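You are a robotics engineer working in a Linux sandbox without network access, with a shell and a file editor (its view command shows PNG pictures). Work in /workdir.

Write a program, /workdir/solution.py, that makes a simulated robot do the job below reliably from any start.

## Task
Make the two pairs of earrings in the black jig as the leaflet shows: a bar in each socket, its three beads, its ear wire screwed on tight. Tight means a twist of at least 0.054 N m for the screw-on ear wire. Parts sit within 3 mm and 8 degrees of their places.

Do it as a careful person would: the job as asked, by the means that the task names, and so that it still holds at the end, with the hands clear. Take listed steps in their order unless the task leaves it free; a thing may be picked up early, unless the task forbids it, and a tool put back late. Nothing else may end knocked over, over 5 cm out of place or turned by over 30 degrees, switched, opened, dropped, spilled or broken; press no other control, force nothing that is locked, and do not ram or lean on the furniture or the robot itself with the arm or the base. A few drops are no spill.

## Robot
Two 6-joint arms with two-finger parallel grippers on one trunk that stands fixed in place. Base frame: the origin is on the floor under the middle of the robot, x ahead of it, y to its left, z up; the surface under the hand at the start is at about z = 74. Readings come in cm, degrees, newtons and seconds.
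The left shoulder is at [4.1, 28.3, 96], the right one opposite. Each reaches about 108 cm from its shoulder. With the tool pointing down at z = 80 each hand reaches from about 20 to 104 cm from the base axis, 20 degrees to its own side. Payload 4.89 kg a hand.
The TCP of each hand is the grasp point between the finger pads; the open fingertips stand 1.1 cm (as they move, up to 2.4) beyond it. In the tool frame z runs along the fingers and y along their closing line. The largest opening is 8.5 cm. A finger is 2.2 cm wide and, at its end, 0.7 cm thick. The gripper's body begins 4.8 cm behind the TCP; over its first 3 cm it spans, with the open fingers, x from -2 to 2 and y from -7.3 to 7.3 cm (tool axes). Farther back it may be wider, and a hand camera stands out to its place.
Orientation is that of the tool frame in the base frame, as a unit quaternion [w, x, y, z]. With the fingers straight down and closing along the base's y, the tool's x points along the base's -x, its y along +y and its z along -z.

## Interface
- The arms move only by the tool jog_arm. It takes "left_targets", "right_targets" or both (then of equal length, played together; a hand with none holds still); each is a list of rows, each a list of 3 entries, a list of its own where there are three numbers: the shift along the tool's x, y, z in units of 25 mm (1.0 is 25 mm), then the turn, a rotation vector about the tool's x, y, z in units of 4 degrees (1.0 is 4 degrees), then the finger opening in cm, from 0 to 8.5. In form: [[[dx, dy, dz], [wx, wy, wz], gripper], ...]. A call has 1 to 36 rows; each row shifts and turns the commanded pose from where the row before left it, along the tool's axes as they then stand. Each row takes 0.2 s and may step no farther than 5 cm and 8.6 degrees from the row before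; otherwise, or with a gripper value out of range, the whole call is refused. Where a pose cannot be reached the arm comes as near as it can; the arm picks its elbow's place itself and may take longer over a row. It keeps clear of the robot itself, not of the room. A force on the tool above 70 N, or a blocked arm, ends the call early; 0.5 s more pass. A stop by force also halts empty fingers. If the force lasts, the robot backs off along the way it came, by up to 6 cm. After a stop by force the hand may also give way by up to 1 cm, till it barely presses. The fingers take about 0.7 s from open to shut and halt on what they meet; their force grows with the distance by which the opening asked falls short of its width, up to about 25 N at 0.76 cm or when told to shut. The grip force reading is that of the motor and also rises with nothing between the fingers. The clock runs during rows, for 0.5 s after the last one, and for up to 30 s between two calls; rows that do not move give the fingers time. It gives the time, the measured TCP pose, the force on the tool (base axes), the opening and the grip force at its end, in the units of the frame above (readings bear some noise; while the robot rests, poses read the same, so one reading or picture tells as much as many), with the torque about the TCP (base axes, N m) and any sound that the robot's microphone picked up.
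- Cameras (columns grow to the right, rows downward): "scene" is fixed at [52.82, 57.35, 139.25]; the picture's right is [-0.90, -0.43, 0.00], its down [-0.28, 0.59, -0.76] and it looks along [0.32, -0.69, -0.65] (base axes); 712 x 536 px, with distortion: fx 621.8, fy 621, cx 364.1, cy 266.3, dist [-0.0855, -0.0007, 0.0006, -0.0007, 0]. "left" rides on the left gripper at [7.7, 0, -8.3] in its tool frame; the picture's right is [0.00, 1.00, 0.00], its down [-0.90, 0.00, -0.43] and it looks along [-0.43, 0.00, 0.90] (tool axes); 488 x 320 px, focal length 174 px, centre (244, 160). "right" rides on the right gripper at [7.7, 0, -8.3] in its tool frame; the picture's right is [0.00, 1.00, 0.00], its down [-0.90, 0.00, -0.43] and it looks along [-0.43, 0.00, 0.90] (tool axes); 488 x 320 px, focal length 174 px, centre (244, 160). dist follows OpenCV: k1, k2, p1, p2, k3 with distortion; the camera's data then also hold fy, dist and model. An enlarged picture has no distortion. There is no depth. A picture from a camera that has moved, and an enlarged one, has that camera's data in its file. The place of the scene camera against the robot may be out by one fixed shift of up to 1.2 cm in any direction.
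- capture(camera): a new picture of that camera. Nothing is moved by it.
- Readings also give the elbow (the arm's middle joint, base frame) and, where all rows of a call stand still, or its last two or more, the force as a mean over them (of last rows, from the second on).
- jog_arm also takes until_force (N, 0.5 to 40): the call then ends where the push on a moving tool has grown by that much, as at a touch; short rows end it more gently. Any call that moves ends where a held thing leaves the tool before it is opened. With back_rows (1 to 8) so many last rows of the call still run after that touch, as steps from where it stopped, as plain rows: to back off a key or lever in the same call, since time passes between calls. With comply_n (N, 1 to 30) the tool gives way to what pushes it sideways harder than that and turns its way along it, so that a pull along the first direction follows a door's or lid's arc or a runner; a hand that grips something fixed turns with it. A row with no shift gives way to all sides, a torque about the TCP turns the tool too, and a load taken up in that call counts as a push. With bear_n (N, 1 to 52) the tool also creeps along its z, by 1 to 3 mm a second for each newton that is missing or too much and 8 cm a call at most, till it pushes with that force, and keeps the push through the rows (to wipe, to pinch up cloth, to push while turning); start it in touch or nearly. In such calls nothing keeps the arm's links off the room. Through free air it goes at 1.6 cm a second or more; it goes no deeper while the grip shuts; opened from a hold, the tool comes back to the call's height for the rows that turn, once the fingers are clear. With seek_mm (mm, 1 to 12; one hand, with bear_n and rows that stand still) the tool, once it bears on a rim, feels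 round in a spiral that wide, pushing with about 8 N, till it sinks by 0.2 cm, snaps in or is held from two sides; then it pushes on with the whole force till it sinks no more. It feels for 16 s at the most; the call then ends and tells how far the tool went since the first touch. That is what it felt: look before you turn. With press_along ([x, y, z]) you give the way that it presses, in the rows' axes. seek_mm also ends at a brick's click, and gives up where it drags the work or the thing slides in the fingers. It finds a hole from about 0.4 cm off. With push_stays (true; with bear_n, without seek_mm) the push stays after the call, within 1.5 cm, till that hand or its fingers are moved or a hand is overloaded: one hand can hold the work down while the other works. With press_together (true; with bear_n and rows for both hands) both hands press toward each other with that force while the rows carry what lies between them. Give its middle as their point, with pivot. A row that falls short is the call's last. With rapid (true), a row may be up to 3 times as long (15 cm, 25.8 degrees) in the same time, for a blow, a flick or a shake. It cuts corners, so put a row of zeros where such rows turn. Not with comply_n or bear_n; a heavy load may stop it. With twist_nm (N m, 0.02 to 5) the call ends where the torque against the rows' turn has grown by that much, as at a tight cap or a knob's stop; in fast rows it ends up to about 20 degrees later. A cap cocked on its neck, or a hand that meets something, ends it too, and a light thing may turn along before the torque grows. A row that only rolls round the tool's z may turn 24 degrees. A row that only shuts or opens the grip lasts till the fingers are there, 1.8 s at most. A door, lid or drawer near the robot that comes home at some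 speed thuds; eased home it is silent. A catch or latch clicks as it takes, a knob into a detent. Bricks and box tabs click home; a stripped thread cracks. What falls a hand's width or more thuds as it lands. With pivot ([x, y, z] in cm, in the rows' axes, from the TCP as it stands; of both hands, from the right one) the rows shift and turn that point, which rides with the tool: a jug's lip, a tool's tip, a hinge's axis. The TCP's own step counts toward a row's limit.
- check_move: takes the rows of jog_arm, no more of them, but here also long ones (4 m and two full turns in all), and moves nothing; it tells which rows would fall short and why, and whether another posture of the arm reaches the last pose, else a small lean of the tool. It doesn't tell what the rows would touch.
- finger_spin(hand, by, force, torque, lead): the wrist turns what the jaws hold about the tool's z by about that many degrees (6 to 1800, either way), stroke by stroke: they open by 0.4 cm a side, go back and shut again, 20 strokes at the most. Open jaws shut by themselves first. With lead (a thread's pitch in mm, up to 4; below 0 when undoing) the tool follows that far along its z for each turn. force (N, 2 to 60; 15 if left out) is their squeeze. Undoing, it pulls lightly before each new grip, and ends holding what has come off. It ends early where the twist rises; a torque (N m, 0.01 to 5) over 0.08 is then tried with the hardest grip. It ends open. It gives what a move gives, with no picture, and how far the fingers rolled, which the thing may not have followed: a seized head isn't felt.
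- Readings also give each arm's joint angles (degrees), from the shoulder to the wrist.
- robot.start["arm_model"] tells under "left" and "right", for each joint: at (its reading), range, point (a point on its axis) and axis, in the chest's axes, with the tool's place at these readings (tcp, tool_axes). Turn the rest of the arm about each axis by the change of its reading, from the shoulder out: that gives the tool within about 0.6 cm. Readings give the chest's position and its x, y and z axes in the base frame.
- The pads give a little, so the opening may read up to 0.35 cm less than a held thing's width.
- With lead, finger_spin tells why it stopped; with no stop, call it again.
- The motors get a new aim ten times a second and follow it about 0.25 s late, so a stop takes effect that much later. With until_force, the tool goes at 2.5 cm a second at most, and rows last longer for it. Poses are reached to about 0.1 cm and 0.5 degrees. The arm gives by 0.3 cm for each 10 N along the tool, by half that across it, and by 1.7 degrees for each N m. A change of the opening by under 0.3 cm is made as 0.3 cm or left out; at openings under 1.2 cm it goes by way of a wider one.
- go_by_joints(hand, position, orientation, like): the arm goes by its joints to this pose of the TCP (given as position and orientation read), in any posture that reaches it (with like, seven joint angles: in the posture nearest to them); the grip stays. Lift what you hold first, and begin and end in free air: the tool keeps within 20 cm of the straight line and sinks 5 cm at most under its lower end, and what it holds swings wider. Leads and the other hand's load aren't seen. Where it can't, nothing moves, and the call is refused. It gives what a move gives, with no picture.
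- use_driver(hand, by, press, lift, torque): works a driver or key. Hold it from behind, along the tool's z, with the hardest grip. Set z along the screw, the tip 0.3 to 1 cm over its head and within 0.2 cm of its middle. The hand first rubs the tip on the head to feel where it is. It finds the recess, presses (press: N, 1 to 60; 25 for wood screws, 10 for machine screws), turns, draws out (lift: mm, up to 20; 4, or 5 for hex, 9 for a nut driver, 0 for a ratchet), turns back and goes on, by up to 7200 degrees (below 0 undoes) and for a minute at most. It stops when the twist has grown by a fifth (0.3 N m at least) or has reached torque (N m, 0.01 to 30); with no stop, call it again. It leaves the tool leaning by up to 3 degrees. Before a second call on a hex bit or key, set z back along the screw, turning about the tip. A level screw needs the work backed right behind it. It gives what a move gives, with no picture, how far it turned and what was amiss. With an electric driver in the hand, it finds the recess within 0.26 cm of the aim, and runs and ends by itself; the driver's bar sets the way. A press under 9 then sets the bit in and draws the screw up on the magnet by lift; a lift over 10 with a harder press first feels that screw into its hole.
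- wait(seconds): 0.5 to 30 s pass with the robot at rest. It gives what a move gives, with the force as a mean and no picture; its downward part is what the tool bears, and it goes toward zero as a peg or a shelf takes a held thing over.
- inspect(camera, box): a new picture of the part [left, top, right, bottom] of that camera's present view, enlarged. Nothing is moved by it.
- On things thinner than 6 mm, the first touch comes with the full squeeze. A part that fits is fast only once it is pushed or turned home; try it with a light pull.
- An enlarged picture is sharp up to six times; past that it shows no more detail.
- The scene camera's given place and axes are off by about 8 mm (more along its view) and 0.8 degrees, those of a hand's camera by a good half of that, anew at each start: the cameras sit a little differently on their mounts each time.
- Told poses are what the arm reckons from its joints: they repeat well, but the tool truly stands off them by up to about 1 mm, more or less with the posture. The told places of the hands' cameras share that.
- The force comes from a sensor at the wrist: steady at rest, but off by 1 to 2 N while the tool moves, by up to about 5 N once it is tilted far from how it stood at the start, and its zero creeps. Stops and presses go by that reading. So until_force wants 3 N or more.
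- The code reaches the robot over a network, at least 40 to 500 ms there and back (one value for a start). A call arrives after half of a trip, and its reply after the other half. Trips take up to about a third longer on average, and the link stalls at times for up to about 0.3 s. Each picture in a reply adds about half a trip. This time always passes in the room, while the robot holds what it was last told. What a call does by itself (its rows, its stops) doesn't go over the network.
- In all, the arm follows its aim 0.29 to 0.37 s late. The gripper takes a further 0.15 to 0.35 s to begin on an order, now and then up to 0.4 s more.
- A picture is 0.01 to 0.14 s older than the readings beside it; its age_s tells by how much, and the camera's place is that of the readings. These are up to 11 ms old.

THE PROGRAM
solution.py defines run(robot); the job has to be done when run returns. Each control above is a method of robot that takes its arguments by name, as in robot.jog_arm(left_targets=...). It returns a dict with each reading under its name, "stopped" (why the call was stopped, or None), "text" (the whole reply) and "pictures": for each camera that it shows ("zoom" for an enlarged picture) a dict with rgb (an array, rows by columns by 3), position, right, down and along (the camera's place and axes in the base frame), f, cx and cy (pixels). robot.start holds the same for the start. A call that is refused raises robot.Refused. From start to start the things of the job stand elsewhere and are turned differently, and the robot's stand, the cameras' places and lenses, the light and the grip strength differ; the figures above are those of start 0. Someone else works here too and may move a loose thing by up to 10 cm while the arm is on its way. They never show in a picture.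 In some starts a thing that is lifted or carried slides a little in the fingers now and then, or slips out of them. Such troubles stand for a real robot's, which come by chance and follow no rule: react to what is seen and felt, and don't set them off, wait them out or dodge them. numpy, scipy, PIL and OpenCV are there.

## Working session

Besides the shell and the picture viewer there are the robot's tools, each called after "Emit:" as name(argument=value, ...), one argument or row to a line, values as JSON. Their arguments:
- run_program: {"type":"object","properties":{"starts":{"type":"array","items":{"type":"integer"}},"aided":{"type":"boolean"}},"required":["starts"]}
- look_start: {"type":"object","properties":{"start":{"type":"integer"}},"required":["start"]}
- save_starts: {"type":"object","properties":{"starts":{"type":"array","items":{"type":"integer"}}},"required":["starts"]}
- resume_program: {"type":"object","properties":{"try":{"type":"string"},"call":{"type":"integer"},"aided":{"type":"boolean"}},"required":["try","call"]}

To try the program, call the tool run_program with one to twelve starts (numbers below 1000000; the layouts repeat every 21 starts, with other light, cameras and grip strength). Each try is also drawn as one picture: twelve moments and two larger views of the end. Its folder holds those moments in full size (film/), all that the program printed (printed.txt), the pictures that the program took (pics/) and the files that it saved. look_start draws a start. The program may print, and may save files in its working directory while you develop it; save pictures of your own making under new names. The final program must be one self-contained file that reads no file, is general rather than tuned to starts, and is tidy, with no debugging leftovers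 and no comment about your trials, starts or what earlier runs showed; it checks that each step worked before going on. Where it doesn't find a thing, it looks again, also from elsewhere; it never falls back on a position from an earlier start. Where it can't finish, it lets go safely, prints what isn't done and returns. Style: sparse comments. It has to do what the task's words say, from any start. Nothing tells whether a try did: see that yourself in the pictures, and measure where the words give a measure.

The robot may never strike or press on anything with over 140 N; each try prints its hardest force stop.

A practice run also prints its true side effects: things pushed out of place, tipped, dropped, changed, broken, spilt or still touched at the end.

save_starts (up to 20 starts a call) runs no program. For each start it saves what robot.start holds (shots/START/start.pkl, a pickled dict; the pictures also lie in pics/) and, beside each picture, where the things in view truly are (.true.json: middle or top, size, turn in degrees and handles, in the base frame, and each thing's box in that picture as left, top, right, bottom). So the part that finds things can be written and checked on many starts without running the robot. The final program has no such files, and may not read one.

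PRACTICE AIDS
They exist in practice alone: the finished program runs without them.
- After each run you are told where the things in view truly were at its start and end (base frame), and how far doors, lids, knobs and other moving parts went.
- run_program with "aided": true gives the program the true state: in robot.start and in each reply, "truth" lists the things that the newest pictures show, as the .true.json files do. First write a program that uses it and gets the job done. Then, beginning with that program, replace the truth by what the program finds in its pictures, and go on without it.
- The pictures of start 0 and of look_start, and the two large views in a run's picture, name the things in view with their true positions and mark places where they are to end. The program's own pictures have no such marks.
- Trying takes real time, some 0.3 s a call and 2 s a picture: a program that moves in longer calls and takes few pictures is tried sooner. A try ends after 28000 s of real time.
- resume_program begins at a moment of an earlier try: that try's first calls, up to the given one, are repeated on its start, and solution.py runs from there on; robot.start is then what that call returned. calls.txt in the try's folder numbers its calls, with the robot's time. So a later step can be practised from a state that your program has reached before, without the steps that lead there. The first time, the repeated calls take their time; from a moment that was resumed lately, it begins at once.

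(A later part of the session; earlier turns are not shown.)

Emit:
run_program(
  starts=[46,49,50,51,53,56,59,60,61,52,54,57],
  aided=false,
)

```text
start 46: the program ran to its end; ended at 1416 s after 807 calls; force stops 0; side effects: none; picture: runs/039_start46/film.png
truly, at the start (base frame, cm): earring bar middle [89.7, 18.3, 77.6], turned -90.0 degrees; chunky pink bicone middle [65.3, -8.7, 74.8], turned -74.0 degrees; silver rondelle middle [81.0, 23.7, 75.2], turned 5.0 degrees; chunky pink bicone middle [72.2, 33.1, 74.8], turned -78.0 degrees; earring bar middle [89.7, 22.9, 77.6], turned -90.0 degrees; chunky pink bicone middle [69.2, 16.6, 75.6], turned 45.0 degrees; silver rondelle middle [70.6, 10.6, 75.2], turned -38.0 degrees; chunky pink bicone middle [71.1, 2.5, 75.6], turned 180.0 degrees; earring bar middle [89.7, -8.7, 77.6], turned -90.0 degrees; chunky purple bicone middle [74.0, -10.0, 75.6], turned 77.0 degrees; silver rondelle middle [76.9, -6.1, 75.2], turned 76.0 degrees; chunky teal bicone middle [65.4, -17.8, 74.8], turned -166.0 degrees; earring bar middle [89.7, -13.3, 77.6], turned -90.0 degrees; chunky purple bicone middle [82.3, -18.8, 75.6], turned -117.0 degrees; silver rondelle middle [70.4, -6.2, 75.2], turned 102.0 degrees; chunky teal bicone middle [85.5, -20.2, 75.6], turned -78.0 degrees
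truly, at the end (base frame, cm): earring bar middle [84.2, 7.0, 78.8], turned -151.0 degrees; chunky pink bicone middle [84.2, 7.0, 80.3], turned -73.0 degrees; silver rondelle middle [84.2, 11.3, 79.1], turned -32.0 degrees; chunky pink bicone middle [84.2, 11.3, 77.9], turned 162.0 degrees; earring bar middle [84.2, 11.4, 78.8], turned -89.0 degrees; chunky pink bicone middle [84.2, 6.9, 77.9], turned 27.0 degrees; silver rondelle middle [84.2, 7.0, 79.1], turned -37.0 degrees; chunky pink bicone middle [84.2, 11.3, 80.3], turned -168.0 degrees; earring bar middle [84.2, 2.6, 78.8], turned -90.0 degrees; chunky purple bicone middle [84.2, 2.6, 77.9], turned 72.0 degrees; silver rondelle middle [84.2, 2.6, 79.1], turned 83.0 degrees; chunky teal bicone middle [84.2, -1.8, 80.3], turned -136.0 degrees; earring bar middle [84.2, -1.8, 78.8], turned -94.0 degrees; chunky purple bicone middle [84.2, -1.8, 77.9], turned -63.0 degrees; silver rondelle middle [84.2, -1.8, 79.1], turned 115.0 degrees; chunky teal bicone middle [84.2, 2.6, 80.3], turned -131.0 degrees
18 cal left [84.26  4.86 76.66] 0.13 [ 0.61  0.26  0.08  0.07  0.15 -0.02] 0.99
35 cal right [84.33  4.79 76.47] -0.19 [-0.2   0.03  0.57 -0.26 -0.74 -0.  ] 0.98
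38 leaflet [16.2  -8.   -2.48] 3.552713678800501e-15 0.91
100 survey missing [] t 124.0
117 push bar True 0.26 [ 0.04 -0.  ] [-0.7 -0.3  0.6]
135 TROUBLE bar 1 <run_path>.Trouble: the hand was stopped on its way stopped in row 1 (left hand): the held thing left the tool; the commanded pose is now the measured one 0.0
147 TROUBLE bar 1 <run_path>.Trouble: the hand was stopped on its way stopped in row 6 (left hand): the held thing left the tool; the commanded pose is now the measured one 0.0
309 TROUBLE rondelle 1 <run_path>.Trouble: the hand was stopped on its way stopped in row 8 (left hand): the held thing left the tool; the commanded pose is now the measured one 0.0
432 LAY DOWN teal 2
547 tight 13 45 0.27 1.2 t 840.5
621 tight 13 148 0.33 1.2 t 1013.6
694 tight 13 173 0.26 1.2 t 1180.8
700 plan wire 3 left [-19.07  -5.82  -1.63] lies 91 tilt 0 [-0.56 -1.03  1.85] 4.279873489127806 2.3 None t 1183.2
707 LAY DOWN wire 3
733 push wire True 0.36 [-0.02 -0.01] [ 0.6 -0.5  6.5]
737 push wire True 0.31 [0.16 0.  ] [ 0.3 -0.9  5.5]
799 tight 14 9 0.27 1.2 t 1403.3
calls 808 real 2276 cpu 80

start 49: the program ran to its end; ended at 1815 s after 1064 calls; force stops 0; side effects: none; picture: runs/039_start49/film.png
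truly, at the start (base frame, cm): earring bar middle [89.7, 13.3, 77.6], turned -90.0 degrees; chunky pink bicone middle [61.4, -5.6, 74.7], turned 117.0 degrees; silver rondelle middle [73.2, 17.5, 75.2], turned 154.0 degrees; chunky pink bicone middle [69.7, -0.5, 75.6], turned -49.0 degrees; earring bar middle [89.7, 17.9, 77.6], turned -90.0 degrees; chunky pink bicone middle [76.4, 28.4, 74.8], turned 128.0 degrees; silver rondelle middle [76.5, 8.9, 75.2], turned -114.0 degrees; chunky pink bicone middle [70.6, 24.3, 75.6], turned -93.0 degrees; earring bar middle [89.7, -13.7, 77.6], turned -90.0 degrees; chunky purple bicone middle [65.3, -13.7, 74.8], turned 87.0 degrees; silver rondelle middle [69.6, -15.0, 75.2], turned -109.0 degrees; chunky teal bicone middle [72.9, 7.1, 75.6], turned 151.0 degrees; earring bar middle [89.7, -18.3, 77.6], turned -90.0 degrees; chunky purple bicone middle [81.3, -33.6, 74.8], turned -67.0 degrees; silver rondelle middle [75.5, -13.7, 75.2], turned 110.0 degrees; chunky teal bicone middle [75.4, -21.8, 75.6], turned 136.0 degrees
truly, at the end (base frame, cm): earring bar middle [84.2, 2.0, 78.8], turned -91.0 degrees; chunky pink bicone middle [84.2, 2.0, 80.3], turned 140.0 degrees; silver rondelle middle [84.1, 6.4, 79.1], turned 131.0 degrees; chunky pink bicone middle [84.3, 2.0, 77.9], turned -17.0 degrees; earring bar middle [84.2, 6.4, 78.8], turned -93.0 degrees; chunky pink bicone middle [84.1, 6.4, 77.9], turned 162.0 degrees; silver rondelle middle [84.3, 2.0, 79.1], turned -109.0 degrees; chunky pink bicone middle [84.2, 6.4, 80.3], turned -25.0 degrees; earring bar middle [84.2, -2.4, 78.8], turned -95.0 degrees; chunky purple bicone middle [84.1, -2.4, 77.9], turned 163.0 degrees; silver rondelle middle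 [84.3, -6.8, 79.1], turned -108.0 degrees; chunky teal bicone middle [84.3, -6.8, 80.3], turned 134.0 degrees; earring bar middle [84.2, -6.8, 78.8], turned -92.0 degrees; chunky purple bicone middle [84.3, -6.8, 77.9], turned -21.0 degrees; silver rondelle middle [84.2, -2.4, 79.1], turned 132.0 degrees; chunky teal bicone middle [84.2, -2.4, 80.3], turned 137.0 degrees
34 cal left [84.14 -0.32 76.45] -0.24 [-0.74 -0.27 -0.09 -0.09 -0.26  0.64] 0.99
67 cal right [84.19 -0.23 76.45] -0.52 [-0.22 -0.43 -0.24  0.34 -0.29  0.04] 0.98
69 leaflet [18.2  -1.6  -2.48] -5.599999999999998 0.85
133 survey missing [] t 155.0
433 push teal True -0.26 [0.04 0.04] [-0.49 -1.1   1.9 ]
436 plan wire 0 left [-15.82   7.02  -1.08] lies 88 tilt 0 [ 1.1  -0.9   1.83] 4.2355775222762615 2.2 None t 609.1
443 LAY DOWN wire 0
518 tight 13 175 0.29 1.2 t 830.6
542 push wire True 0.35 [-0.03  0.03] [-1.08 -2.51  1.  ]
604 tight 14 10 0.39 1.24 t 1025.2
621 LAY DOWN wire 2
698 tight 14 13 0.31 1.2 t 1246.9
723 push wire True 0.3 [0.03 0.01] [-3.3  -0.31  1.4 ]
727 push wire True 0.34 [ 0.15 -0.06] [-3.8  -0.42  1.3 ]
742 TROUBLE wire 3 <run_path>.Trouble: the wire did not stay in its place None 2.76
783 plan wire 3 right [-1.46 -6.15  0.24] lies 70 tilt -36 [1.08 0.47 3.74] 1.9500000000000002 6.1 None t 1374.3
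789 LAY DOWN wire 3
789 TROUBLE wire 3 <run_path>.Trouble: the hand has no clear way None 0.08
790 TROUBLE outer  ~~~~~~~~^^^^^^^^^^^^^^^
  File "solution.py", line 1336, in add_part
    lay_down(bench, arm, tilt)
    ~~~~~~~~^^^^^^^^^^^^^^^^^^
  File "solution.py", line 1186, in lay_down
    bench.travel(arm, pose.moved(2.5 * UP))
    ~~~~~~~~~~~~^^^^^^^^^^^^^^^^^^^^^^^^^^^
  File "solution.py", line 724, in travel
    raise Trouble('the hand has no clear way')
<run_path>.Trouble: the hand has no clear way

1063 Traceback (most recent call last):
  File "solution.py", line 1526, in run
    assemble(bench)
    ~~~~~~~~^^^^^^^
  File "solution.py", line 1499, in assemble
    add_part(bench, socket)
    ~~~~~~~~^^^^^^^^^^^^^^^
  File "solution.py", line 1309, in add_part
    part = supply(bench, name, socket, tried)
  File "solution.py", line 1303, in supply
    raise LookupError(f'no {name} is to be found')
LookupError: no wire is to be found

Stopped because no wire is to be found. Not done: earring 4: wire, tightening
calls 1065 real 2429 cpu 201

start 50: the program ran to its end; ended at 1535 s after 807 calls; force stops 0; side effects: none; picture: runs/039_start50/film.png
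truly, at the start (base frame, cm): earring bar middle [89.7, 13.3, 77.6], turned -90.0 degrees; chunky pink bicone middle [74.1, 10.6, 75.6], turned -33.0 degrees; silver rondelle middle [69.7, -10.9, 75.2], turned 142.0 degrees; chunky pink bicone middle [73.0, -7.7, 75.6], turned 177.0 degrees; earring bar middle [89.7, 17.9, 77.6], turned -90.0 degrees; chunky pink bicone middle [82.0, 29.7, 74.8], turned -114.0 degrees; silver rondelle middle [66.0, 20.8, 74.4], turned 142.0 degrees; chunky pink bicone middle [71.5, 6.2, 75.6], turned -63.0 degrees; earring bar middle [89.7, -13.7, 77.6], turned -90.0 degrees; chunky purple bicone middle [69.1, -5.6, 75.6], turned 178.0 degrees; silver rondelle middle [82.7, -20.1, 75.2], turned -47.0 degrees; chunky teal bicone middle [65.3, -5.2, 74.8], turned 105.0 degrees; earring bar middle [89.7, -18.3, 77.6], turned -90.0 degrees; chunky purple bicone middle [73.0, -25.1, 75.6], turned 179.0 degrees; silver rondelle middle [71.5, -1.0, 75.2], turned -35.0 degrees; chunky teal bicone middle [90.0, -32.8, 74.8], turned -36.0 degrees
truly, at the end (base frame, cm): earring bar middle [84.2, 2.0, 78.8], turned -95.0 degrees; chunky pink bicone middle [84.2, 2.0, 77.9], turned -65.0 degrees; silver rondelle middle [84.2, -6.8, 79.1], turned 137.0 degrees; chunky pink bicone middle [84.2, 2.0, 80.3], turned -178.0 degrees; earring bar middle [84.2, 6.4, 78.8], turned -90.0 degrees; chunky pink bicone middle [84.1, 6.4, 77.9], turned 119.0 degrees; silver rondelle middle [84.1, 6.4, 79.1], turned 133.0 degrees; chunky pink bicone middle [84.1, 6.4, 80.3], turned -71.0 degrees; earring bar middle [84.2, -2.4, 78.8], turned -90.0 degrees; chunky purple bicone middle [84.2, -2.5, 77.9], turned -152.0 degrees; silver rondelle middle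 [84.2, -2.4, 79.1], turned -38.0 degrees; chunky teal bicone middle [84.2, -2.4, 80.3], turned 146.0 degrees; earring bar middle [84.2, -6.8, 78.8], turned -92.0 degrees; chunky purple bicone middle [84.1, -6.8, 77.9], turned -64.0 degrees; silver rondelle middle [84.2, 2.0, 79.1], turned -46.0 degrees; chunky teal bicone middle [84.2, -6.7, 80.3], turned 3.0 degrees
18 cal left [84.11 -0.29 76.5 ] -0.35 [ 0.29  0.11 -0.06 -0.02  0.62  0.3 ] 1.0
35 cal right [84.2  -0.18 76.47] -0.49 [ 0.02  0.23  0.22 -0.07  0.39  0.99] 0.99
37 leaflet [15.8   6.8  -2.48] -2.799999999999997 0.92
92 survey missing [] t 121.4
469 tight 14 12 0.28 1.24 t 791.4
475 plan wire 1 left [-15.73  11.82  -1.12] lies 90 tilt 0 [ 0.82 -0.75  1.92] 4.0935072085406405 1.8 None t 794.0
482 LAY DOWN wire 1
483 TROUBLE wire 1 <run_path>.Trouble: the hand was stopped on its way stopped in row 15 (left hand): the held thing left the tool; the commanded pose is now the measured one 0.0
492 plan wire 1 left [-15.4    3.19  -1.07] lies 89 tilt 0 [0.47 1.03 1.87] 4.269228781874896 2.5 None t 827.3
498 TROUBLE wire 1 <run_path>.Trouble: the hand was stopped on its way stopped in row 1 (left hand): the held thing left the tool; the commanded pose is now the measured one 0.0
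524 LAY DOWN wire 1
609 tight 13 189 0.21 1.24 t 1084.7
687 tight 14 8 0.23 1.24 t 1275.9
693 plan wire 3 left [-16.36  10.64  -1.1 ] lies 67 tilt 12 [0.39 0.91 2.26] 4.4413671647398125 4.8 None t 1282.6
696 TROUBLE wire 3 <run_path>.Trouble: the wire is not where it was None 4.49
700 not there wire [-16.36  10.64  -1.1 ]
706 plan wire 3 right [-15.9    0.45  -1.11] lies 90 tilt 0 [0.92 1.   1.83] 4.423557920624444 2.6 None t 1290.5
714 LAY DOWN wire 3
739 push wire True 0.32 [0.05 0.01] [ 0.79  2.2  -0.6 ]
799 tight 13 190 0.2 1.2 t 1521.1
calls 808 real 2393 cpu 96

start 51: the program ran to its end; ended at 1458 s after 835 calls; force stops 0; side effects: none; picture: runs/039_start51/film.png
truly, at the start (base frame, cm): earring bar middle [89.7, 13.3, 77.6], turned -90.0 degrees; chunky pink bicone middle [72.4, 23.0, 75.6], turned 64.0 degrees; silver rondelle middle [65.5, -5.1, 74.4], turned 100.0 degrees; chunky pink bicone middle [81.5, 14.6, 75.6], turned 75.0 degrees; earring bar middle [89.7, 17.9, 77.6], turned -90.0 degrees; chunky pink bicone middle [73.4, -10.6, 75.6], turned -125.0 degrees; silver rondelle middle [68.0, -14.1, 75.2], turned 180.0 degrees; chunky pink bicone middle [68.1, 6.1, 75.6], turned 32.0 degrees; earring bar middle [89.7, -13.7, 77.6], turned -90.0 degrees; chunky purple bicone middle [72.5, 0.0, 75.6], turned 98.0 degrees; silver rondelle middle [68.8, -19.1, 75.2], turned -113.0 degrees; chunky teal bicone middle [72.5, -5.5, 75.6], turned -82.0 degrees; earring bar middle [89.7, -18.3, 77.6], turned -90.0 degrees; chunky purple bicone middle [89.9, -28.4, 74.8], turned -151.0 degrees; silver rondelle middle [65.8, -1.0, 74.4], turned 160.0 degrees; chunky teal bicone middle [77.6, -30.9, 74.8], turned 9.0 degrees
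truly, at the end (base frame, cm): earring bar middle [84.2, 2.0, 78.8], turned -94.0 degrees; chunky pink bicone middle [84.3, 6.4, 80.3], turned 45.0 degrees; silver rondelle middle [84.2, 2.1, 79.1], turned 119.0 degrees; chunky pink bicone middle [84.2, 6.5, 77.9], turned 27.0 degrees; earring bar middle [84.3, 6.4, 78.8], turned -94.0 degrees; chunky pink bicone middle [84.3, 2.1, 80.3], turned -133.0 degrees; silver rondelle middle [84.2, -2.3, 79.1], turned -159.0 degrees; chunky pink bicone middle [84.2, 2.1, 77.9], turned -64.0 degrees; earring bar middle [84.2, -2.4, 78.8], turned -94.0 degrees; chunky purple bicone middle [84.2, -2.4, 77.9], turned 71.0 degrees; silver rondelle middle [84.2, -6.8, 79.1], turned -88.0 degrees; chunky teal bicone middle [84.2, -2.4, 80.3], turned -85.0 degrees; earring bar middle [84.2, -6.8, 78.8], turned -91.0 degrees; chunky purple bicone middle [84.2, -6.8, 77.9], turned -18.0 degrees; silver rondelle middle [84.3, 6.4, 79.1], turned 146.0 degrees; chunky teal bicone middle [84.2, -6.8, 80.3], turned 49.0 degrees
18 cal left [84.26 -0.26 76.57] 0.21 [ 0.13  0.04  0.03 -0.1  -0.18 -1.01] 0.98
35 cal right [84.21 -0.18 76.47] 0.26 [-0.31  0.15 -0.25  0.13 -0.51 -0.46] 0.99
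37 leaflet [15.8  -8.   -2.48] 7.000000000000007 0.98
92 survey missing [] t 101.6
398 plan wire 0 left [-5.95 29.18 -1.91] lies 90 tilt 0 [-0.67  0.9   1.88] 4.231804633843769 2.0 None t 478.5
407 LAY DOWN wire 0
414 plan wire 0 left [-8.49 25.47 -1.15] lies 89 tilt 0 [ 0.67 -0.9   1.9 ] 3.834156044170943 2.6 None t 580.3
422 LAY DOWN wire 0
499 tight 13 171 0.23 1.2 t 770.6
584 tight 14 17 0.26 1.2 t 957.9
590 plan wire 2 right [ -0.26 -13.5   -1.15] lies 87 tilt 0 [-0.81  0.75  2.01] 4.099138703118558 2.1 None t 964.0
597 LAY DOWN wire 2
608 not there wire [-9.44 -8.94 -1.3 ]
651 TROUBLE wire 2 <run_path>.Trouble: the fingers did not close on the wire None 2.56
731 tight 13 168 0.23 1.2 t 1246.1
737 plan wire 3 left [-7.07  6.12 -1.04] lies 88 tilt 0 [0.82 0.75 1.85] 4.095559509645495 1.9 None t 1252.5
744 LAY DOWN wire 3
745 TROUBLE wire 3 <run_path>.Trouble: the hand was stopped on its way stopped in row 10 (left hand): the held thing left the tool; the commanded pose is now the measured one 0.0
827 tight 13 141 0.24 1.2 t 1445.7
calls 836 real 2244 cpu 88

start 53: the program ran to its end; ended at 1303 s after 714 calls; force stops 0; side effects: none; picture: runs/039_start53/film.png
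truly, at the start (base frame, cm): earring bar middle [89.7, 8.3, 77.6], turned -90.0 degrees; chunky pink bicone middle [62.5, 2.7, 74.7], turned -108.0 degrees; silver rondelle middle [68.5, -14.7, 75.2], turned -177.0 degrees; chunky pink bicone middle [84.9, 9.7, 75.6], turned 168.0 degrees; earring bar middle [89.7, 12.9, 77.6], turned -90.0 degrees; chunky pink bicone middle [77.9, -15.1, 75.6], turned -56.0 degrees; silver rondelle middle [69.9, -20.8, 75.2], turned 89.0 degrees; chunky pink bicone middle [69.9, 10.8, 75.6], turned -165.0 degrees; earring bar middle [89.7, -18.7, 77.6], turned -90.0 degrees; chunky purple bicone middle [70.3, -4.4, 75.6], turned 28.0 degrees; silver rondelle middle [71.6, -23.7, 75.2], turned 59.0 degrees; chunky teal bicone middle [65.3, -7.9, 74.8], turned 152.0 degrees; earring bar middle [89.7, -23.3, 77.6], turned -90.0 degrees; chunky purple bicone middle [72.1, -34.2, 74.8], turned -59.0 degrees; silver rondelle middle [71.0, 2.3, 75.2], turned 13.0 degrees; chunky teal bicone middle [83.7, -30.1, 75.6], turned 141.0 degrees
truly, at the end (base frame, cm): earring bar middle [84.2, -3.0, 78.8], turned -95.0 degrees; chunky pink bicone middle [84.2, 1.3, 80.3], turned -179.0 degrees; silver rondelle middle [84.2, -3.0, 79.1], turned -158.0 degrees; chunky pink bicone middle [84.2, 1.3, 77.9], turned -155.0 degrees; earring bar middle [84.2, 1.4, 78.8], turned -88.0 degrees; chunky pink bicone middle [84.2, -3.0, 80.3], turned -41.0 degrees; silver rondelle middle [84.2, -7.4, 79.1], turned 127.0 degrees; chunky pink bicone middle [84.2, -3.0, 77.9], turned 161.0 degrees; earring bar middle [84.2, -7.4, 78.8], turned -95.0 degrees; chunky purple bicone middle [84.2, -7.4, 77.9], turned 71.0 degrees; silver rondelle middle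 [84.1, -11.7, 79.1], turned 83.0 degrees; chunky teal bicone middle [84.2, -11.8, 80.3], turned 168.0 degrees; earring bar middle [84.2, -11.8, 78.8], turned -93.0 degrees; chunky purple bicone middle [84.1, -11.8, 77.9], turned 70.0 degrees; silver rondelle middle [84.2, 1.4, 79.1], turned 2.0 degrees; chunky teal bicone middle [84.2, -7.4, 80.3], turned 92.0 degrees
18 cal left [84.25 -5.11 76.53] 0.13 [-0.23  0.31 -0.38  0.27  0.14 -0.48] 1.0
35 cal right [84.15 -5.12 76.45] -0.26 [-0.04 -0.46  0.46  0.06  0.25  0.12] 0.96
37 leaflet [16.6  -4.8  -2.48] -8.399999999999999 0.95
104 survey missing [] t 126.5
470 tight 13 183 0.23 1.18 t 743.8
549 tight 14 10 0.24 1.26 t 926.5
624 tight 13 180 0.26 1.26 t 1101.4
642 push wire True 0.24 [-0.01  0.04] [-1.1  0.6 -2.3]
706 tight 14 9 0.21 1.18 t 1289.9
calls 715 real 2236 cpu 64

start 56: the program ran to its end; ended at 1376 s after 735 calls; force stops 0; side effects: none; picture: runs/039_start56/film.png
truly, at the start (base frame, cm): earring bar middle [89.7, 13.3, 77.6], turned -90.0 degrees; chunky pink bicone middle [72.6, 28.6, 74.8], turned 98.0 degrees; silver rondelle middle [76.6, -10.7, 75.2], turned -25.0 degrees; chunky pink bicone middle [84.1, 12.5, 75.6], turned 58.0 degrees; earring bar middle [89.7, 17.9, 77.6], turned -90.0 degrees; chunky pink bicone middle [71.6, 6.7, 75.6], turned 8.0 degrees; silver rondelle middle [70.7, 10.7, 75.2], turned 118.0 degrees; chunky pink bicone middle [78.5, 8.8, 75.6], turned -161.0 degrees; earring bar middle [89.7, -13.7, 77.6], turned -90.0 degrees; chunky purple bicone middle [69.2, -9.4, 75.6], turned -124.0 degrees; silver rondelle middle [70.1, -4.8, 75.2], turned 111.0 degrees; chunky teal bicone middle [62.5, 0.2, 74.8], turned -5.0 degrees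; earring bar middle [89.7, -18.3, 77.6], turned -90.0 degrees; chunky purple bicone middle [72.4, -23.7, 75.6], turned 3.0 degrees; silver rondelle middle [65.4, -15.9, 74.4], turned 0.0 degrees; chunky teal bicone middle [72.6, -32.5, 74.7], turned 162.0 degrees
truly, at the end (base frame, cm): earring bar middle [84.2, 2.0, 78.8], turned -95.0 degrees; chunky pink bicone middle [84.1, 6.4, 77.9], turned -63.0 degrees; silver rondelle middle [84.2, -2.4, 79.1], turned -15.0 degrees; chunky pink bicone middle [84.1, 2.0, 77.9], turned 117.0 degrees; earring bar middle [84.1, 6.4, 78.8], turned -91.0 degrees; chunky pink bicone middle [84.2, 2.0, 80.3], turned 3.0 degrees; chunky pink bicone middle [84.1, 6.4, 80.3], turned -162.0 degrees; earring bar middle [84.2, -2.4, 78.8], turned -94.0 degrees; chunky purple bicone middle [84.2, -2.4, 77.9], turned -63.0 degrees; chunky teal bicone middle [84.2, -2.4, 80.3], turned 4.0 degrees; earring bar middle [84.2, -6.8, 78.8], turned -92.0 degrees; chunky purple bicone middle [84.2, -6.8, 77.9], turned -18.0 degrees; silver rondelle middle [84.2, -6.8, 79.1], turned 22.0 degrees; chunky teal bicone middle [84.2, -6.8, 80.3], turned 94.0 degrees; screw-on ear wire middle [84.5, -2.4, 82.6], turned -176.0 degrees; screw-on ear wire middle [84.5, 6.4, 82.6], turned -178.0 degrees
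18 cal left [84.18 -0.2  76.67] -0.05 [-0.25 -0.35  0.31  0.18  0.28 -0.12] 1.0
35 cal right [84.18 -0.14 76.43] -0.47 [-0.25 -0.42  0.52 -0.19 -0.06  0.56] 0.98
37 leaflet [ 16.2  -10.    -2.48] 4.200000000000003 0.92
90 survey missing [] t 114.2
287 TROUBLE rondelle 2 <run_path>.Trouble: the rondelle is not where it was None 2.49
295 not there rondelle [ -7.52 -10.56  -1.32]
480 tight 13 162 0.28 1.2 t 778.6
557 tight 14 15 0.27 1.2 t 964.4
632 tight 13 175 0.25 1.2 t 1144.3
638 plan wire 3 right [-15.63 -17.37  -1.1 ] lies 87 tilt 0 [0.45 1.01 1.94] 3.8843201718984814 2.9 None t 1146.9
645 LAY DOWN wire 3
727 tight 14 16 0.27 1.2 t 1361.9
calls 736 real 2129 cpu 65

start 59: the program ran to its end; ended at 1321 s after 747 calls; force stops 0; side effects: none; picture: runs/039_start59/film.png
truly, at the start (base frame, cm): earring bar middle [89.7, 13.3, 77.6], turned -90.0 degrees; chunky pink bicone middle [62.6, 15.4, 74.7], turned -89.0 degrees; silver rondelle middle [80.2, 21.3, 75.2], turned 161.0 degrees; chunky pink bicone middle [68.0, -0.9, 75.6], turned 70.0 degrees; earring bar middle [89.7, 17.9, 77.6], turned -90.0 degrees; chunky pink bicone middle [77.8, 25.5, 75.6], turned 158.0 degrees; silver rondelle middle [74.2, 8.8, 75.2], turned 66.0 degrees; chunky pink bicone middle [70.5, 10.8, 75.6], turned 7.0 degrees; earring bar middle [89.7, -13.7, 77.6], turned -90.0 degrees; chunky purple bicone middle [93.0, -28.9, 74.8], turned 111.0 degrees; silver rondelle middle [65.3, -14.1, 74.4], turned -91.0 degrees; chunky teal bicone middle [73.7, -17.6, 75.6], turned 44.0 degrees; earring bar middle [89.7, -18.3, 77.6], turned -90.0 degrees; chunky purple bicone middle [85.5, -31.7, 74.8], turned 122.0 degrees; silver rondelle middle [69.0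, -18.0, 75.2], turned 174.0 degrees; chunky teal bicone middle [80.1, -33.4, 74.8], turned -160.0 degrees
truly, at the end (base frame, cm): earring bar middle [84.3, 2.0, 78.8], turned -91.0 degrees; chunky pink bicone middle [84.3, 6.4, 80.3], turned -172.0 degrees; silver rondelle middle [84.3, 6.4, 79.1], turned 168.0 degrees; chunky pink bicone middle [84.2, 2.0, 80.3], turned 97.0 degrees; earring bar middle [84.3, 6.4, 78.8], turned -89.0 degrees; chunky pink bicone middle [84.3, 6.3, 77.9], turned 25.0 degrees; silver rondelle middle [84.2, 2.0, 79.1], turned 67.0 degrees; chunky pink bicone middle [84.2, 2.0, 77.9], turned -16.0 degrees; earring bar middle [84.2, -2.4, 78.8], turned -91.0 degrees; chunky purple bicone middle [84.2, -2.5, 77.9], turned 87.0 degrees; silver rondelle middle [84.2, -6.8, 79.1], turned -70.0 degrees; chunky teal bicone middle [84.2, -2.5, 80.3], turned 93.0 degrees; earring bar middle [84.2, -6.8, 78.8], turned -90.0 degrees; chunky purple bicone middle [84.1, -6.8, 77.9], turned 161.0 degrees; silver rondelle middle [84.2, -2.5, 79.1], turned 179.0 degrees; chunky teal bicone middle [84.2, -6.8, 80.3], turned -134.0 degrees
18 cal left [84.29 -0.22 76.41] -0.06 [-0.3  -0.14 -0.39 -0.14  0.03 -1.18] 0.97
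35 cal right [84.2  -0.32 76.38] -0.08 [ 0.27 -0.09 -0.31 -0.23 -0.51  0.19] 0.96
37 leaflet [15.4  -2.   -2.48] 4.200000000000003 0.9
92 survey missing [] t 106.3
379 push teal True 1.98 [-0.07 -0.11] [1.1 0.7 0.3]
482 tight 14 28 0.21 1.25 t 741.0
560 tight 14 11 0.27 1.25 t 919.9
580 push wire True 0.33 [-0.04  0.06] [2.5 2.3 0.2]
585 push wire True 0.33 [0.12 0.11] [ 1.9  2.4 -0.2]
589 push wire True 0.36 [-0.08 -0.05] [ 2.2  2.5 -0.1]
593 push wire True 0.4 [-0.05  0.18] [ 2.2  2.8 -0.2]
597 push wire True 0.36 [ 0.03 -0.1 ] [2.  2.3 0.4]
661 tight 14 15 0.29 1.25 t 1130.1
679 push wire True 0.34 [-0.04  0.04] [2.5 2.3 0.1]
739 tight 13 185 0.22 1.19 t 1308.2
calls 748 real 2398 cpu 59

start 60: the program ran to its end; ended at 371 s after 261 calls; force stops 0; side effects: none; picture: runs/039_start60/film.png
truly, at the start (base frame, cm): earring bar middle [89.7, 8.3, 77.6], turned -90.0 degrees; chunky pink bicone middle [80.6, -18.8, 75.6], turned -3.0 degrees; silver rondelle middle [75.4, 18.7, 75.2], turned 128.0 degrees; chunky pink bicone middle [68.3, 0.0, 75.6], turned 28.0 degrees; earring bar middle [89.7, 12.9, 77.6], turned -90.0 degrees; chunky pink bicone middle [68.7, 5.6, 75.6], turned -166.0 degrees; silver rondelle middle [71.9, 22.7, 74.4], turned 111.0 degrees; chunky pink bicone middle [65.4, 10.8, 74.8], turned -40.0 degrees; earring bar middle [89.7, -18.7, 77.6], turned -90.0 degrees; chunky purple bicone middle [70.6, -15.1, 75.6], turned 41.0 degrees; silver rondelle middle [71.0, -7.2, 75.2], turned -125.0 degrees; chunky teal bicone middle [75.6, 5.0, 75.6], turned -75.0 degrees; earring bar middle [89.7, -23.3, 77.6], turned -90.0 degrees; chunky purple bicone middle [88.6, -37.8, 74.8], turned -6.0 degrees; silver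 rondelle middle [70.3, -22.0, 75.2], turned -87.0 degrees; chunky teal bicone middle [75.4, -27.2, 75.6], turned -40.0 degrees
truly, at the end (base frame, cm): earring bar middle [84.2, 1.4, 78.8], turned -87.0 degrees; chunky pink bicone middle [80.6, -18.8, 75.6], turned -3.0 degrees; silver rondelle middle [75.4, 18.7, 75.2], turned 128.0 degrees; chunky pink bicone middle [68.3, 0.0, 75.6], turned 28.0 degrees; earring bar middle [87.3, 2.6, 76.0], turned -62.0 degrees; chunky pink bicone middle [68.7, 5.6, 75.6], turned -166.0 degrees; silver rondelle middle [71.9, 22.7, 74.4], turned 111.0 degrees; chunky pink bicone middle [65.4, 10.8, 74.8], turned -40.0 degrees; earring bar middle [84.2, -3.0, 78.8], turned -93.0 degrees; chunky purple bicone middle [70.6, -15.1, 75.6], turned 41.0 degrees; silver rondelle middle [71.0, -7.2, 75.2], turned -125.0 degrees; chunky teal bicone middle [75.6, 5.0, 75.6], turned -75.0 degrees; earring bar middle [84.2, -7.4, 78.8], turned -93.0 degrees; chunky purple bicone middle [88.6, -37.8, 74.8], turned -6.0 degrees; silver rondelle middle [70.3, -22.0, 75.2], turned -87.0 degrees; chunky teal bicone middle [75.4, -27.2, 75.6], turned -40.0 degrees
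18 cal left [84.12 -5.21 76.48] 0.06 [ 0.11  0.17 -0.27  0.08  0.27  0.79] 1.0
35 cal right [84.18 -5.14 76.47] 0.04 [-0.04  0.02  0.11 -0.26 -0.2   0.17] 0.98
37 leaflet [18.2   3.2  -2.48] -9.799999999999999 0.91
92 survey missing [] t 104.7
103 TROUBLE bar 0 <run_path>.Trouble: the hand was stopped on its way stopped in row 11 (left hand): the held thing left the tool; the commanded pose is now the measured one 0.0
194 push bar True 0.25 [0.   0.05] [ 0.3 -0.  -0.1]
201 push bar True 0.26 [0.01 0.  ] [ 0.1  1.  -0.5]
260 Traceback (most recent call last):
  File "solution.py", line 1526, in run
    assemble(bench)
    ~~~~~~~~^^^^^^^
  File "solution.py", line 1499, in assemble
    add_part(bench, socket)
    ~~~~~~~~^^^^^^^^^^^^^^^
  File "solution.py", line 1312, in add_part
    drag(bench, part)
    ~~~~^^^^^^^^^^^^^
  File "solution.py", line 1155, in drag
    arm, pose, way = dragging(bench, part)
                     ~~~~~~~~^^^^^^^^^^^^^
  File "solution.py", line 1066, in dragging
    raise LookupError(f'the {part.name} cannot be grasped')
LookupError: the bar cannot be grasped

Stopped because the bar cannot be grasped. Not done: earring 1: pink, rondelle, pink, wire, tightening; earring 2: pink, rondelle, pink, wire, tightening; earring 3: purple, rondelle, teal, wire, tightening; earring 4: bar, purple, rondelle, teal, wire, tightening
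calls 262 real 423 cpu 87

start 61: the program ran to its end; ended at 1381 s after 806 calls; force stops 0; side effects: none; picture: runs/039_start61/film.png
truly, at the start (base frame, cm): earring bar middle [89.7, 3.3, 77.6], turned -90.0 degrees; chunky pink bicone middle [85.6, -23.7, 75.6], turned -94.0 degrees; silver rondelle middle [65.4, -12.4, 74.4], turned 149.0 degrees; chunky pink bicone middle [68.4, -19.6, 75.6], turned -43.0 degrees; earring bar middle [89.7, 7.9, 77.6], turned -90.0 degrees; chunky pink bicone middle [83.6, 3.0, 75.6], turned -43.0 degrees; silver rondelle middle [85.6, 7.2, 75.2], turned 134.0 degrees; chunky pink bicone middle [68.9, 8.6, 75.6], turned -178.0 degrees; earring bar middle [89.7, -23.7, 77.6], turned -90.0 degrees; chunky purple bicone middle [62.9, -34.2, 74.7], turned 137.0 degrees; silver rondelle middle [65.9, -25.1, 74.4], turned 60.0 degrees; chunky teal bicone middle [73.7, -29.7, 75.6], turned -48.0 degrees; earring bar middle [89.7, -28.3, 77.6], turned -90.0 degrees; chunky purple bicone middle [89.5, -43.9, 74.8], turned -137.0 degrees; silver rondelle middle [68.9, -2.3, 75.2], turned -18.0 degrees; chunky teal bicone middle [71.6, -34.6, 75.6], turned -56.0 degrees
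truly, at the end (base frame, cm): chunky pink bicone middle [84.3, -8.0, 80.3], turned -100.0 degrees; silver rondelle middle [84.2, -16.9, 79.1], turned 171.0 degrees; chunky pink bicone middle [84.2, -3.7, 80.3], turned 0.0 degrees; earring bar middle [84.2, -3.7, 78.8], turned -150.0 degrees; chunky pink bicone middle [84.2, -3.7, 77.9], turned -19.0 degrees; chunky pink bicone middle [84.3, -8.1, 77.9], turned 161.0 degrees; earring bar middle [84.2, -12.5, 78.8], turned -94.0 degrees; chunky purple bicone middle [84.2, -16.9, 77.9], turned 70.0 degrees; silver rondelle middle [84.2, -12.4, 79.1], turned 80.0 degrees; chunky teal bicone middle [84.2, -12.4, 80.3], turned -102.0 degrees; earring bar middle [84.2, -16.9, 78.8], turned -95.0 degrees; chunky purple bicone middle [84.2, -12.5, 77.9], turned -63.0 degrees; silver rondelle middle [84.2, -3.7, 79.1], turned -3.0 degrees; chunky teal bicone middle [84.2, -16.8, 80.3], turned 33.0 degrees; screw-on ear wire middle [84.5, -12.5, 82.6], turned 179.0 degrees; screw-on ear wire middle [84.5, -3.9, 82.6], turned 146.0 degrees
18 cal left [ 84.29 -10.18  76.48] -0.25 [-0.19  0.33  0.27  0.17 -0.39  0.61] 0.85
35 cal right [ 84.2  -10.28  76.42] -0.34 [ 0.12  0.07  0.92  0.08  0.23 -0.04] 0.97
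37 leaflet [13.4   3.2  -2.48] 1.400000000000004 0.88
93 survey missing [] t 113.0
104 TROUBLE bar 0 <run_path>.Trouble: the hand was stopped on its way stopped in row 1 (left hand): the held thing left the tool; the commanded pose is now the measured one 0.0
122 push bar True 0.36 [-0.01 -0.02] [0.4 0.2 0.5]
140 TROUBLE bar 1 <run_path>.Trouble: the hand was stopped on its way stopped in row 1 (left hand): the held thing left the tool; the commanded pose is now the measured one 0.0
228 TROUBLE pink 1 <run_path>.Trouble: the pink is not where it was None 2.4
232 not there pink [-15.44  18.68  -0.94]
305 LAY DOWN rondelle 0
522 tight 13 162 0.18 1.2 t 784.2
528 plan wire 1 left [-18.82  11.11  -1.92] lies 92 tilt 0 [-0.66  1.02  1.81] 4.265964122504215 2.3 None t 790.3
536 LAY DOWN wire 1
561 push wire True 0.31 [-0.04  0.02] [1.   0.71 1.8 ]
625 tight 14 8 0.22 1.2 t 1000.4
700 tight 13 170 0.19 1.2 t 1169.1
716 LAY DOWN wire 3
798 tight 14 28 0.2 1.2 t 1369.2
calls 807 real 2302 cpu 79

start 52: the program ran to its end; ended at 1444 s after 754 calls; force stops 0; side effects: none; picture: runs/039_start52/film.png
truly, at the start (base frame, cm): earring bar middle [94.7, 3.3, 77.6], turned -90.0 degrees; chunky pink bicone middle [73.1, -2.5, 75.6], turned -139.0 degrees; silver rondelle middle [77.5, 18.2, 74.4], turned -9.0 degrees; chunky pink bicone middle [78.6, 4.7, 75.6], turned 18.0 degrees; earring bar middle [94.7, 7.9, 77.6], turned -90.0 degrees; chunky pink bicone middle [77.5, 10.2, 75.6], turned 157.0 degrees; silver rondelle middle [73.0, 12.6, 75.2], turned -108.0 degrees; chunky pink bicone middle [75.8, -11.6, 75.6], turned 43.0 degrees; earring bar middle [94.7, -23.7, 77.6], turned -90.0 degrees; chunky purple bicone middle [73.1, -25.5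, 75.6], turned 14.0 degrees; silver rondelle middle [73.2, -16.5, 75.2], turned 141.0 degrees; chunky teal bicone middle [81.3, -0.9, 75.6], turned 77.0 degrees; earring bar middle [94.7, -28.3, 77.6], turned -90.0 degrees; chunky purple bicone middle [97.2, -43.5, 74.8], turned -30.0 degrees; silver rondelle middle [83.8, -25.6, 75.2], turned 51.0 degrees; chunky teal bicone middle [91.3, -39.2, 74.8], turned -109.0 degrees
truly, at the end (base frame, cm): earring bar middle [89.2, -8.0, 78.8], turned -90.0 degrees; chunky pink bicone middle [89.3, -3.6, 80.3], turned 118.0 degrees; silver rondelle middle [89.3, -3.6, 79.1], turned -117.0 degrees; chunky pink bicone middle [89.2, -8.0, 77.9], turned 118.0 degrees; earring bar middle [89.3, -3.6, 78.8], turned -94.0 degrees; chunky pink bicone middle [89.3, -3.5, 77.9], turned 27.0 degrees; silver rondelle middle [89.2, -8.0, 79.1], turned -90.0 degrees; chunky pink bicone middle [89.2, -8.0, 80.3], turned 37.0 degrees; earring bar middle [89.2, -12.4, 78.8], turned -94.0 degrees; chunky purple bicone middle [89.2, -12.3, 77.9], turned 116.0 degrees; silver rondelle middle [89.2, -16.8, 79.1], turned -168.0 degrees; chunky teal bicone middle [89.2, -12.3, 80.3], turned 79.0 degrees; earring bar middle [89.2, -16.8, 78.8], turned -90.0 degrees; chunky purple bicone middle [89.1, -16.8, 77.9], turned 30.0 degrees; silver rondelle middle [89.2, -12.3, 79.1], turned 14.0 degrees; chunky teal bicone middle [89.1, -16.8, 80.3], turned -10.0 degrees
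18 cal left [ 89.23 -10.19  76.49] -0.01 [ 0.33 -0.36  0.05 -0.09  0.14  0.97] 0.98
35 cal right [ 89.22 -10.27  76.5 ] -0.12 [ 0.4   0.73  0.01 -0.18  0.03 -0.22] 0.95
37 leaflet [18.2   1.2  -2.48] 2.8000000000000043 0.99
96 survey missing [] t 130.5
175 not there pink [-11.6   20.3   -0.88]
315 LAY DOWN rondelle 3
490 tight 13 154 0.19 1.19 t 824.4
564 tight 13 187 0.2 1.19 t 1003.1
580 LAY DOWN wire 2
599 push wire True 0.32 [-0.01  0.06] [ 0.7 -2.   2. ]
662 tight 14 10 0.2 1.19 t 1234.5
746 tight 13 185 0.23 1.24 t 1429.7
calls 755 real 2382 cpu 70

start 54: the program ran to its end; ended at 708 s after 390 calls; force stops 0; side effects: none; picture: runs/039_start54/film.png
truly, at the start (base frame, cm): earring bar middle [61.7, 4.7, 77.6], turned 0.0 degrees; chunky pink bicone middle [69.7, -12.9, 75.6], turned 65.0 degrees; silver rondelle middle [63.4, -14.0, 75.2], turned -1.0 degrees; chunky pink bicone middle [85.1, -8.1, 75.6], turned 102.0 degrees; earring bar middle [57.1, 4.7, 77.6], turned 0.0 degrees; chunky pink bicone middle [62.7, -9.5, 75.6], turned 71.0 degrees; silver rondelle middle [53.8, -13.2, 75.2], turned 148.0 degrees; chunky pink bicone middle [46.4, -0.7, 74.8], turned -94.0 degrees; earring bar middle [88.7, 4.7, 77.6], turned 0.0 degrees; chunky purple bicone middle [90.1, -17.1, 75.6], turned 81.0 degrees; silver rondelle middle [63.0, -6.1, 75.2], turned -115.0 degrees; chunky teal bicone middle [94.9, -19.7, 74.8], turned 64.0 degrees; earring bar middle [93.3, 4.7, 77.6], turned 0.0 degrees; chunky purple bicone middle [107.0, -9.3, 74.8], turned -60.0 degrees; silver rondelle middle [86.0, -15.7, 75.2], turned -142.0 degrees; chunky teal bicone middle [98.5, -11.6, 75.6], turned -57.0 degrees
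truly, at the end (base frame, cm): earring bar middle [76.1, -10.7, 75.2], turned 9.0 degrees; chunky pink bicone middle [69.7, -12.9, 75.6], turned 65.0 degrees; silver rondelle middle [63.4, -14.0, 75.2], turned -1.0 degrees; chunky pink bicone middle [85.1, -8.1, 75.6], turned 102.0 degrees; earring bar middle [68.6, -0.8, 78.8], turned 0.0 degrees; chunky pink bicone middle [62.7, -9.5, 75.6], turned 71.0 degrees; silver rondelle middle [53.8, -13.2, 75.2], turned 148.0 degrees; chunky pink bicone middle [46.4, -0.7, 74.8], turned -94.0 degrees; earring bar middle [88.7, 4.7, 77.6], turned 0.0 degrees; chunky purple bicone middle [90.1, -17.0, 75.6], turned 81.0 degrees; silver rondelle middle [63.0, -6.1, 75.2], turned -115.0 degrees; chunky teal bicone middle [94.9, -19.7, 74.8], turned 64.0 degrees; earring bar middle [93.3, 4.7, 77.6], turned 0.0 degrees; chunky purple bicone middle [107.0, -9.3, 74.8], turned -60.0 degrees; silver rondelle middle [86.0, -15.7, 75.2], turned -142.0 degrees; chunky teal bicone middle [98.5, -11.6, 75.6], turned -57.0 degrees
18 cal left [75.17 -0.9  76.46] 90.02 [ 0.42  0.01  0.08  0.51 -0.13  0.07] 0.97
35 cal right [75.22 -0.85 76.5 ] 90.08 [ 0.15 -0.12  0.19  0.54 -0.17  0.17] 0.99
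38 leaflet [15.4   1.2  -2.48] 5.600000000000005 0.98
98 survey missing [] t 150.9
132 TROUBLE bar 1 <run_path>.Trouble: the hand was stopped on its way stopped in row 1 (left hand): the held thing left the tool; the commanded pose is now the measured one 0.0
147 LAY DOWN bar 1
156 plan bar 1 right [-12.25  -0.92  -1.1 ] lies 94 tilt 0 [1.7  0.   1.93] 1.5 1.0 None t 256.1
162 LAY DOWN bar 1
163 TROUBLE bar 1 <run_path>.Trouble: the hand was stopped on its way stopped in row 10 (right hand): the held thing left the tool; the commanded pose is now the measured one 0.0
168 plan bar 1 right [-12.73  -0.95  -1.12] lies 95 tilt 0 [1.69 0.   1.91] 1.5 1.0 None t 274.4
174 LAY DOWN bar 1
183 plan bar 1 right [-9.41 -3.07 -1.07] lies 96 tilt 0 [-1.69 -0.    1.89] 1.5 1.0 None t 302.4
189 LAY DOWN bar 1
208 LAY DOWN bar 1
223 leaflet [15.4   1.2  -2.48] 5.600000000000005 0.99
237 LAY DOWN bar 1
252 leaflet [15.4   1.2  -2.48] 5.600000000000005 0.99
257 plan bar 1 right [-11.87  -6.07  -1.05] lies 96 tilt 0 [-1.69  0.    1.87] 1.5 1.0 None t 453.1
263 LAY DOWN bar 1
281 LAY DOWN bar 1
296 leaflet [15.4   1.2  -2.48] 5.600000000000005 0.99
301 plan bar 1 right [-11.94  -6.03  -1.07] lies 96 tilt 0 [-1.69  0.    1.87] 1.5 1.0 None t 538.2
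307 LAY DOWN bar 1
316 plan bar 1 right [-9.58 -3.05 -1.06] lies 96 tilt 0 [-1.69  0.    1.87] 1.5 0.9 None t 561.5
322 LAY DOWN bar 1
340 LAY DOWN bar 1
355 leaflet [15.4   1.2  -2.48] 5.600000000000005 0.99
369 LAY DOWN bar 1
378 plan bar 1 right [-11.98  -6.06  -1.04] lies 96 tilt 0 [-1.69  0.    1.89] 1.5 1.0 None t 683.6
384 LAY DOWN bar 1
389 Traceback (most recent call last):
  File "solution.py", line 1526, in run
    assemble(bench)
    ~~~~~~~~^^^^^^^
  File "solution.py", line 1499, in assemble
    add_part(bench, socket)
    ~~~~~~~~^^^^^^^^^^^^^^^
  File "solution.py", line 1341, in add_part
    raise LookupError(f'the {name} would not go into its place')
LookupError: the bar would not go into its place

Stopped because the bar would not go into its place. Not done: earring 1: pink, rondelle, pink, wire, tightening; earring 2: bar, pink, rondelle, pink, wire, tightening; earring 3: bar, purple, rondelle, teal, wire, tightening; earring 4: bar, purple, rondelle, teal, wire, tightening
calls 391 real 705 cpu 72

start 57: the program ran to its end; ended at 1749 s after 871 calls; force stops 0; side effects: none; picture: runs/039_start57/film.png
truly, at the start (base frame, cm): earring bar middle [89.7, 13.3, 77.6], turned -90.0 degrees; chunky pink bicone middle [74.6, 9.7, 75.6], turned 79.0 degrees; silver rondelle middle [67.9, -14.8, 75.2], turned -61.0 degrees; chunky pink bicone middle [77.9, 15.2, 75.6], turned -173.0 degrees; earring bar middle [89.7, 17.9, 77.6], turned -90.0 degrees; chunky pink bicone middle [70.3, 22.6, 75.6], turned 30.0 degrees; silver rondelle middle [72.2, 30.6, 74.4], turned -153.0 degrees; chunky pink bicone middle [65.4, -6.1, 74.8], turned 113.0 degrees; earring bar middle [89.7, -13.7, 77.6], turned -90.0 degrees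; chunky purple bicone middle [75.8, -13.5, 75.6], turned 156.0 degrees; silver rondelle middle [68.3, 14.0, 75.2], turned 105.0 degrees; chunky teal bicone middle [69.7, 9.3, 75.6], turned -63.0 degrees; earring bar middle [89.7, -18.3, 77.6], turned -90.0 degrees; chunky purple bicone middle [79.6, -24.5, 75.6], turned 167.0 degrees; silver rondelle middle [73.3, -19.5, 75.2], turned 70.0 degrees; chunky teal bicone middle [80.3, -21.2, 75.6], turned -144.0 degrees
truly, at the end (base frame, cm): earring bar middle [84.3, 1.9, 78.8], turned -91.0 degrees; chunky pink bicone middle [84.2, 1.9, 77.9], turned 73.0 degrees; silver rondelle middle [84.2, -6.8, 79.1], turned -48.0 degrees; chunky pink bicone middle [84.2, 6.3, 77.9], turned 162.0 degrees; earring bar middle [84.3, 6.3, 78.8], turned -92.0 degrees; chunky pink bicone middle [84.3, 6.3, 80.3], turned 19.0 degrees; silver rondelle middle [84.2, 6.3, 79.1], turned -169.0 degrees; chunky pink bicone middle [84.2, 1.9, 80.3], turned 141.0 degrees; earring bar middle [84.2, -2.4, 78.8], turned -92.0 degrees; chunky purple bicone middle [84.3, -2.4, 77.9], turned -153.0 degrees; silver rondelle middle [84.2, 1.9, 79.1], turned 101.0 degrees; chunky teal bicone middle [84.2, -6.8, 80.3], turned -42.0 degrees; earring bar middle [84.2, -6.8, 78.8], turned -93.0 degrees; chunky purple bicone middle [84.2, -6.8, 77.9], turned -64.0 degrees; silver rondelle middle [84.3, -2.4, 79.1], turned 50.0 degrees; chunky teal bicone middle [84.3, -2.4, 80.3], turned -178.0 degrees
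18 cal left [84.23 -0.19 76.62] -0.39 [-0.3  -0.58  0.09  0.19 -0.36  0.37] 0.99
35 cal right [84.22 -0.26 76.48] -0.23 [-0.2  -0.17 -0.15 -0.05  0.61 -0.92] 0.97
37 leaflet [17.4   9.2  -2.48] 1.400000000000004 0.85
96 survey missing [] t 137.9
106 TROUBLE bar 0 <run_path>.Trouble: the hand was stopped on its way stopped in row 2 (left hand): the held thing left the tool; the commanded pose is now the measured one 0.0
405 plan wire 0 left [ 6.24 27.9  -1.22] lies 91 tilt 0 [ 1.91 -0.    2.63] 2.35 6.4 None t 649.7
414 TROUBLE wire 0 <run_path>.Trouble: the fingers did not close on the wire None 2.4
418 plan wire 0 left [ 6.24 28.3  -1.85] lies 83 tilt 0 [-0.74  0.01  1.93] 1.9208539468844652 4.5 None t 700.1
425 LAY DOWN wire 0
441 TROUBLE wire 0 <run_path>.Trouble: the hand was stopped on its way stopped in row 14 (left hand): the held thing left the tool; the commanded pose is now the measured one 0.0
522 tight 13 183 0.21 1.21 t 948.4
602 tight 13 184 0.26 1.21 t 1147.3
608 plan wire 2 right [-16.   -19.88  -1.1 ] lies 90 tilt 0 [ 1.09 -0.75  1.93] 4.0935324844910665 1.9 None t 1154.7
615 LAY DOWN wire 2
630 not there wire [-9.45  0.03 -1.1 ]
637 plan wire 2 right [-10.47   1.73  -1.08] lies 89 tilt 0 [-0.5   0.    1.93] 2.5 1.4 None t 1199.0
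644 LAY DOWN wire 2
655 not there wire [-12.    -2.95  -1.21]
663 plan wire 2 right [-16.15  -3.75  -1.04] lies 88 tilt 0 [ 1.89 -0.39  2.11] 2.35 3.7 None t 1256.3
669 LAY DOWN wire 2
692 push wire True 0.28 [0.1  0.05] [1.2 0.7 0.4]
696 push wire True 0.35 [0.1  0.04] [ 1.2  0.3 -0.1]
700 push wire True 0.35 [-0.09 -0.04] [0.9 0.6 0.4]
704 push wire True 0.32 [-0.07  0.15] [0.9 0.4 0.3]
768 tight 14 24 0.22 1.21 t 1503.2
774 plan wire 3 right [-18.96   1.35  -1.92] lies 88 tilt 0 [-0.63  1.02  1.92] 4.279221862829842 2.3 None t 1506.0
781 LAY DOWN wire 3
863 tight 14 13 0.23 1.21 t 1734.8
calls 872 real 2546 cpu 106
```

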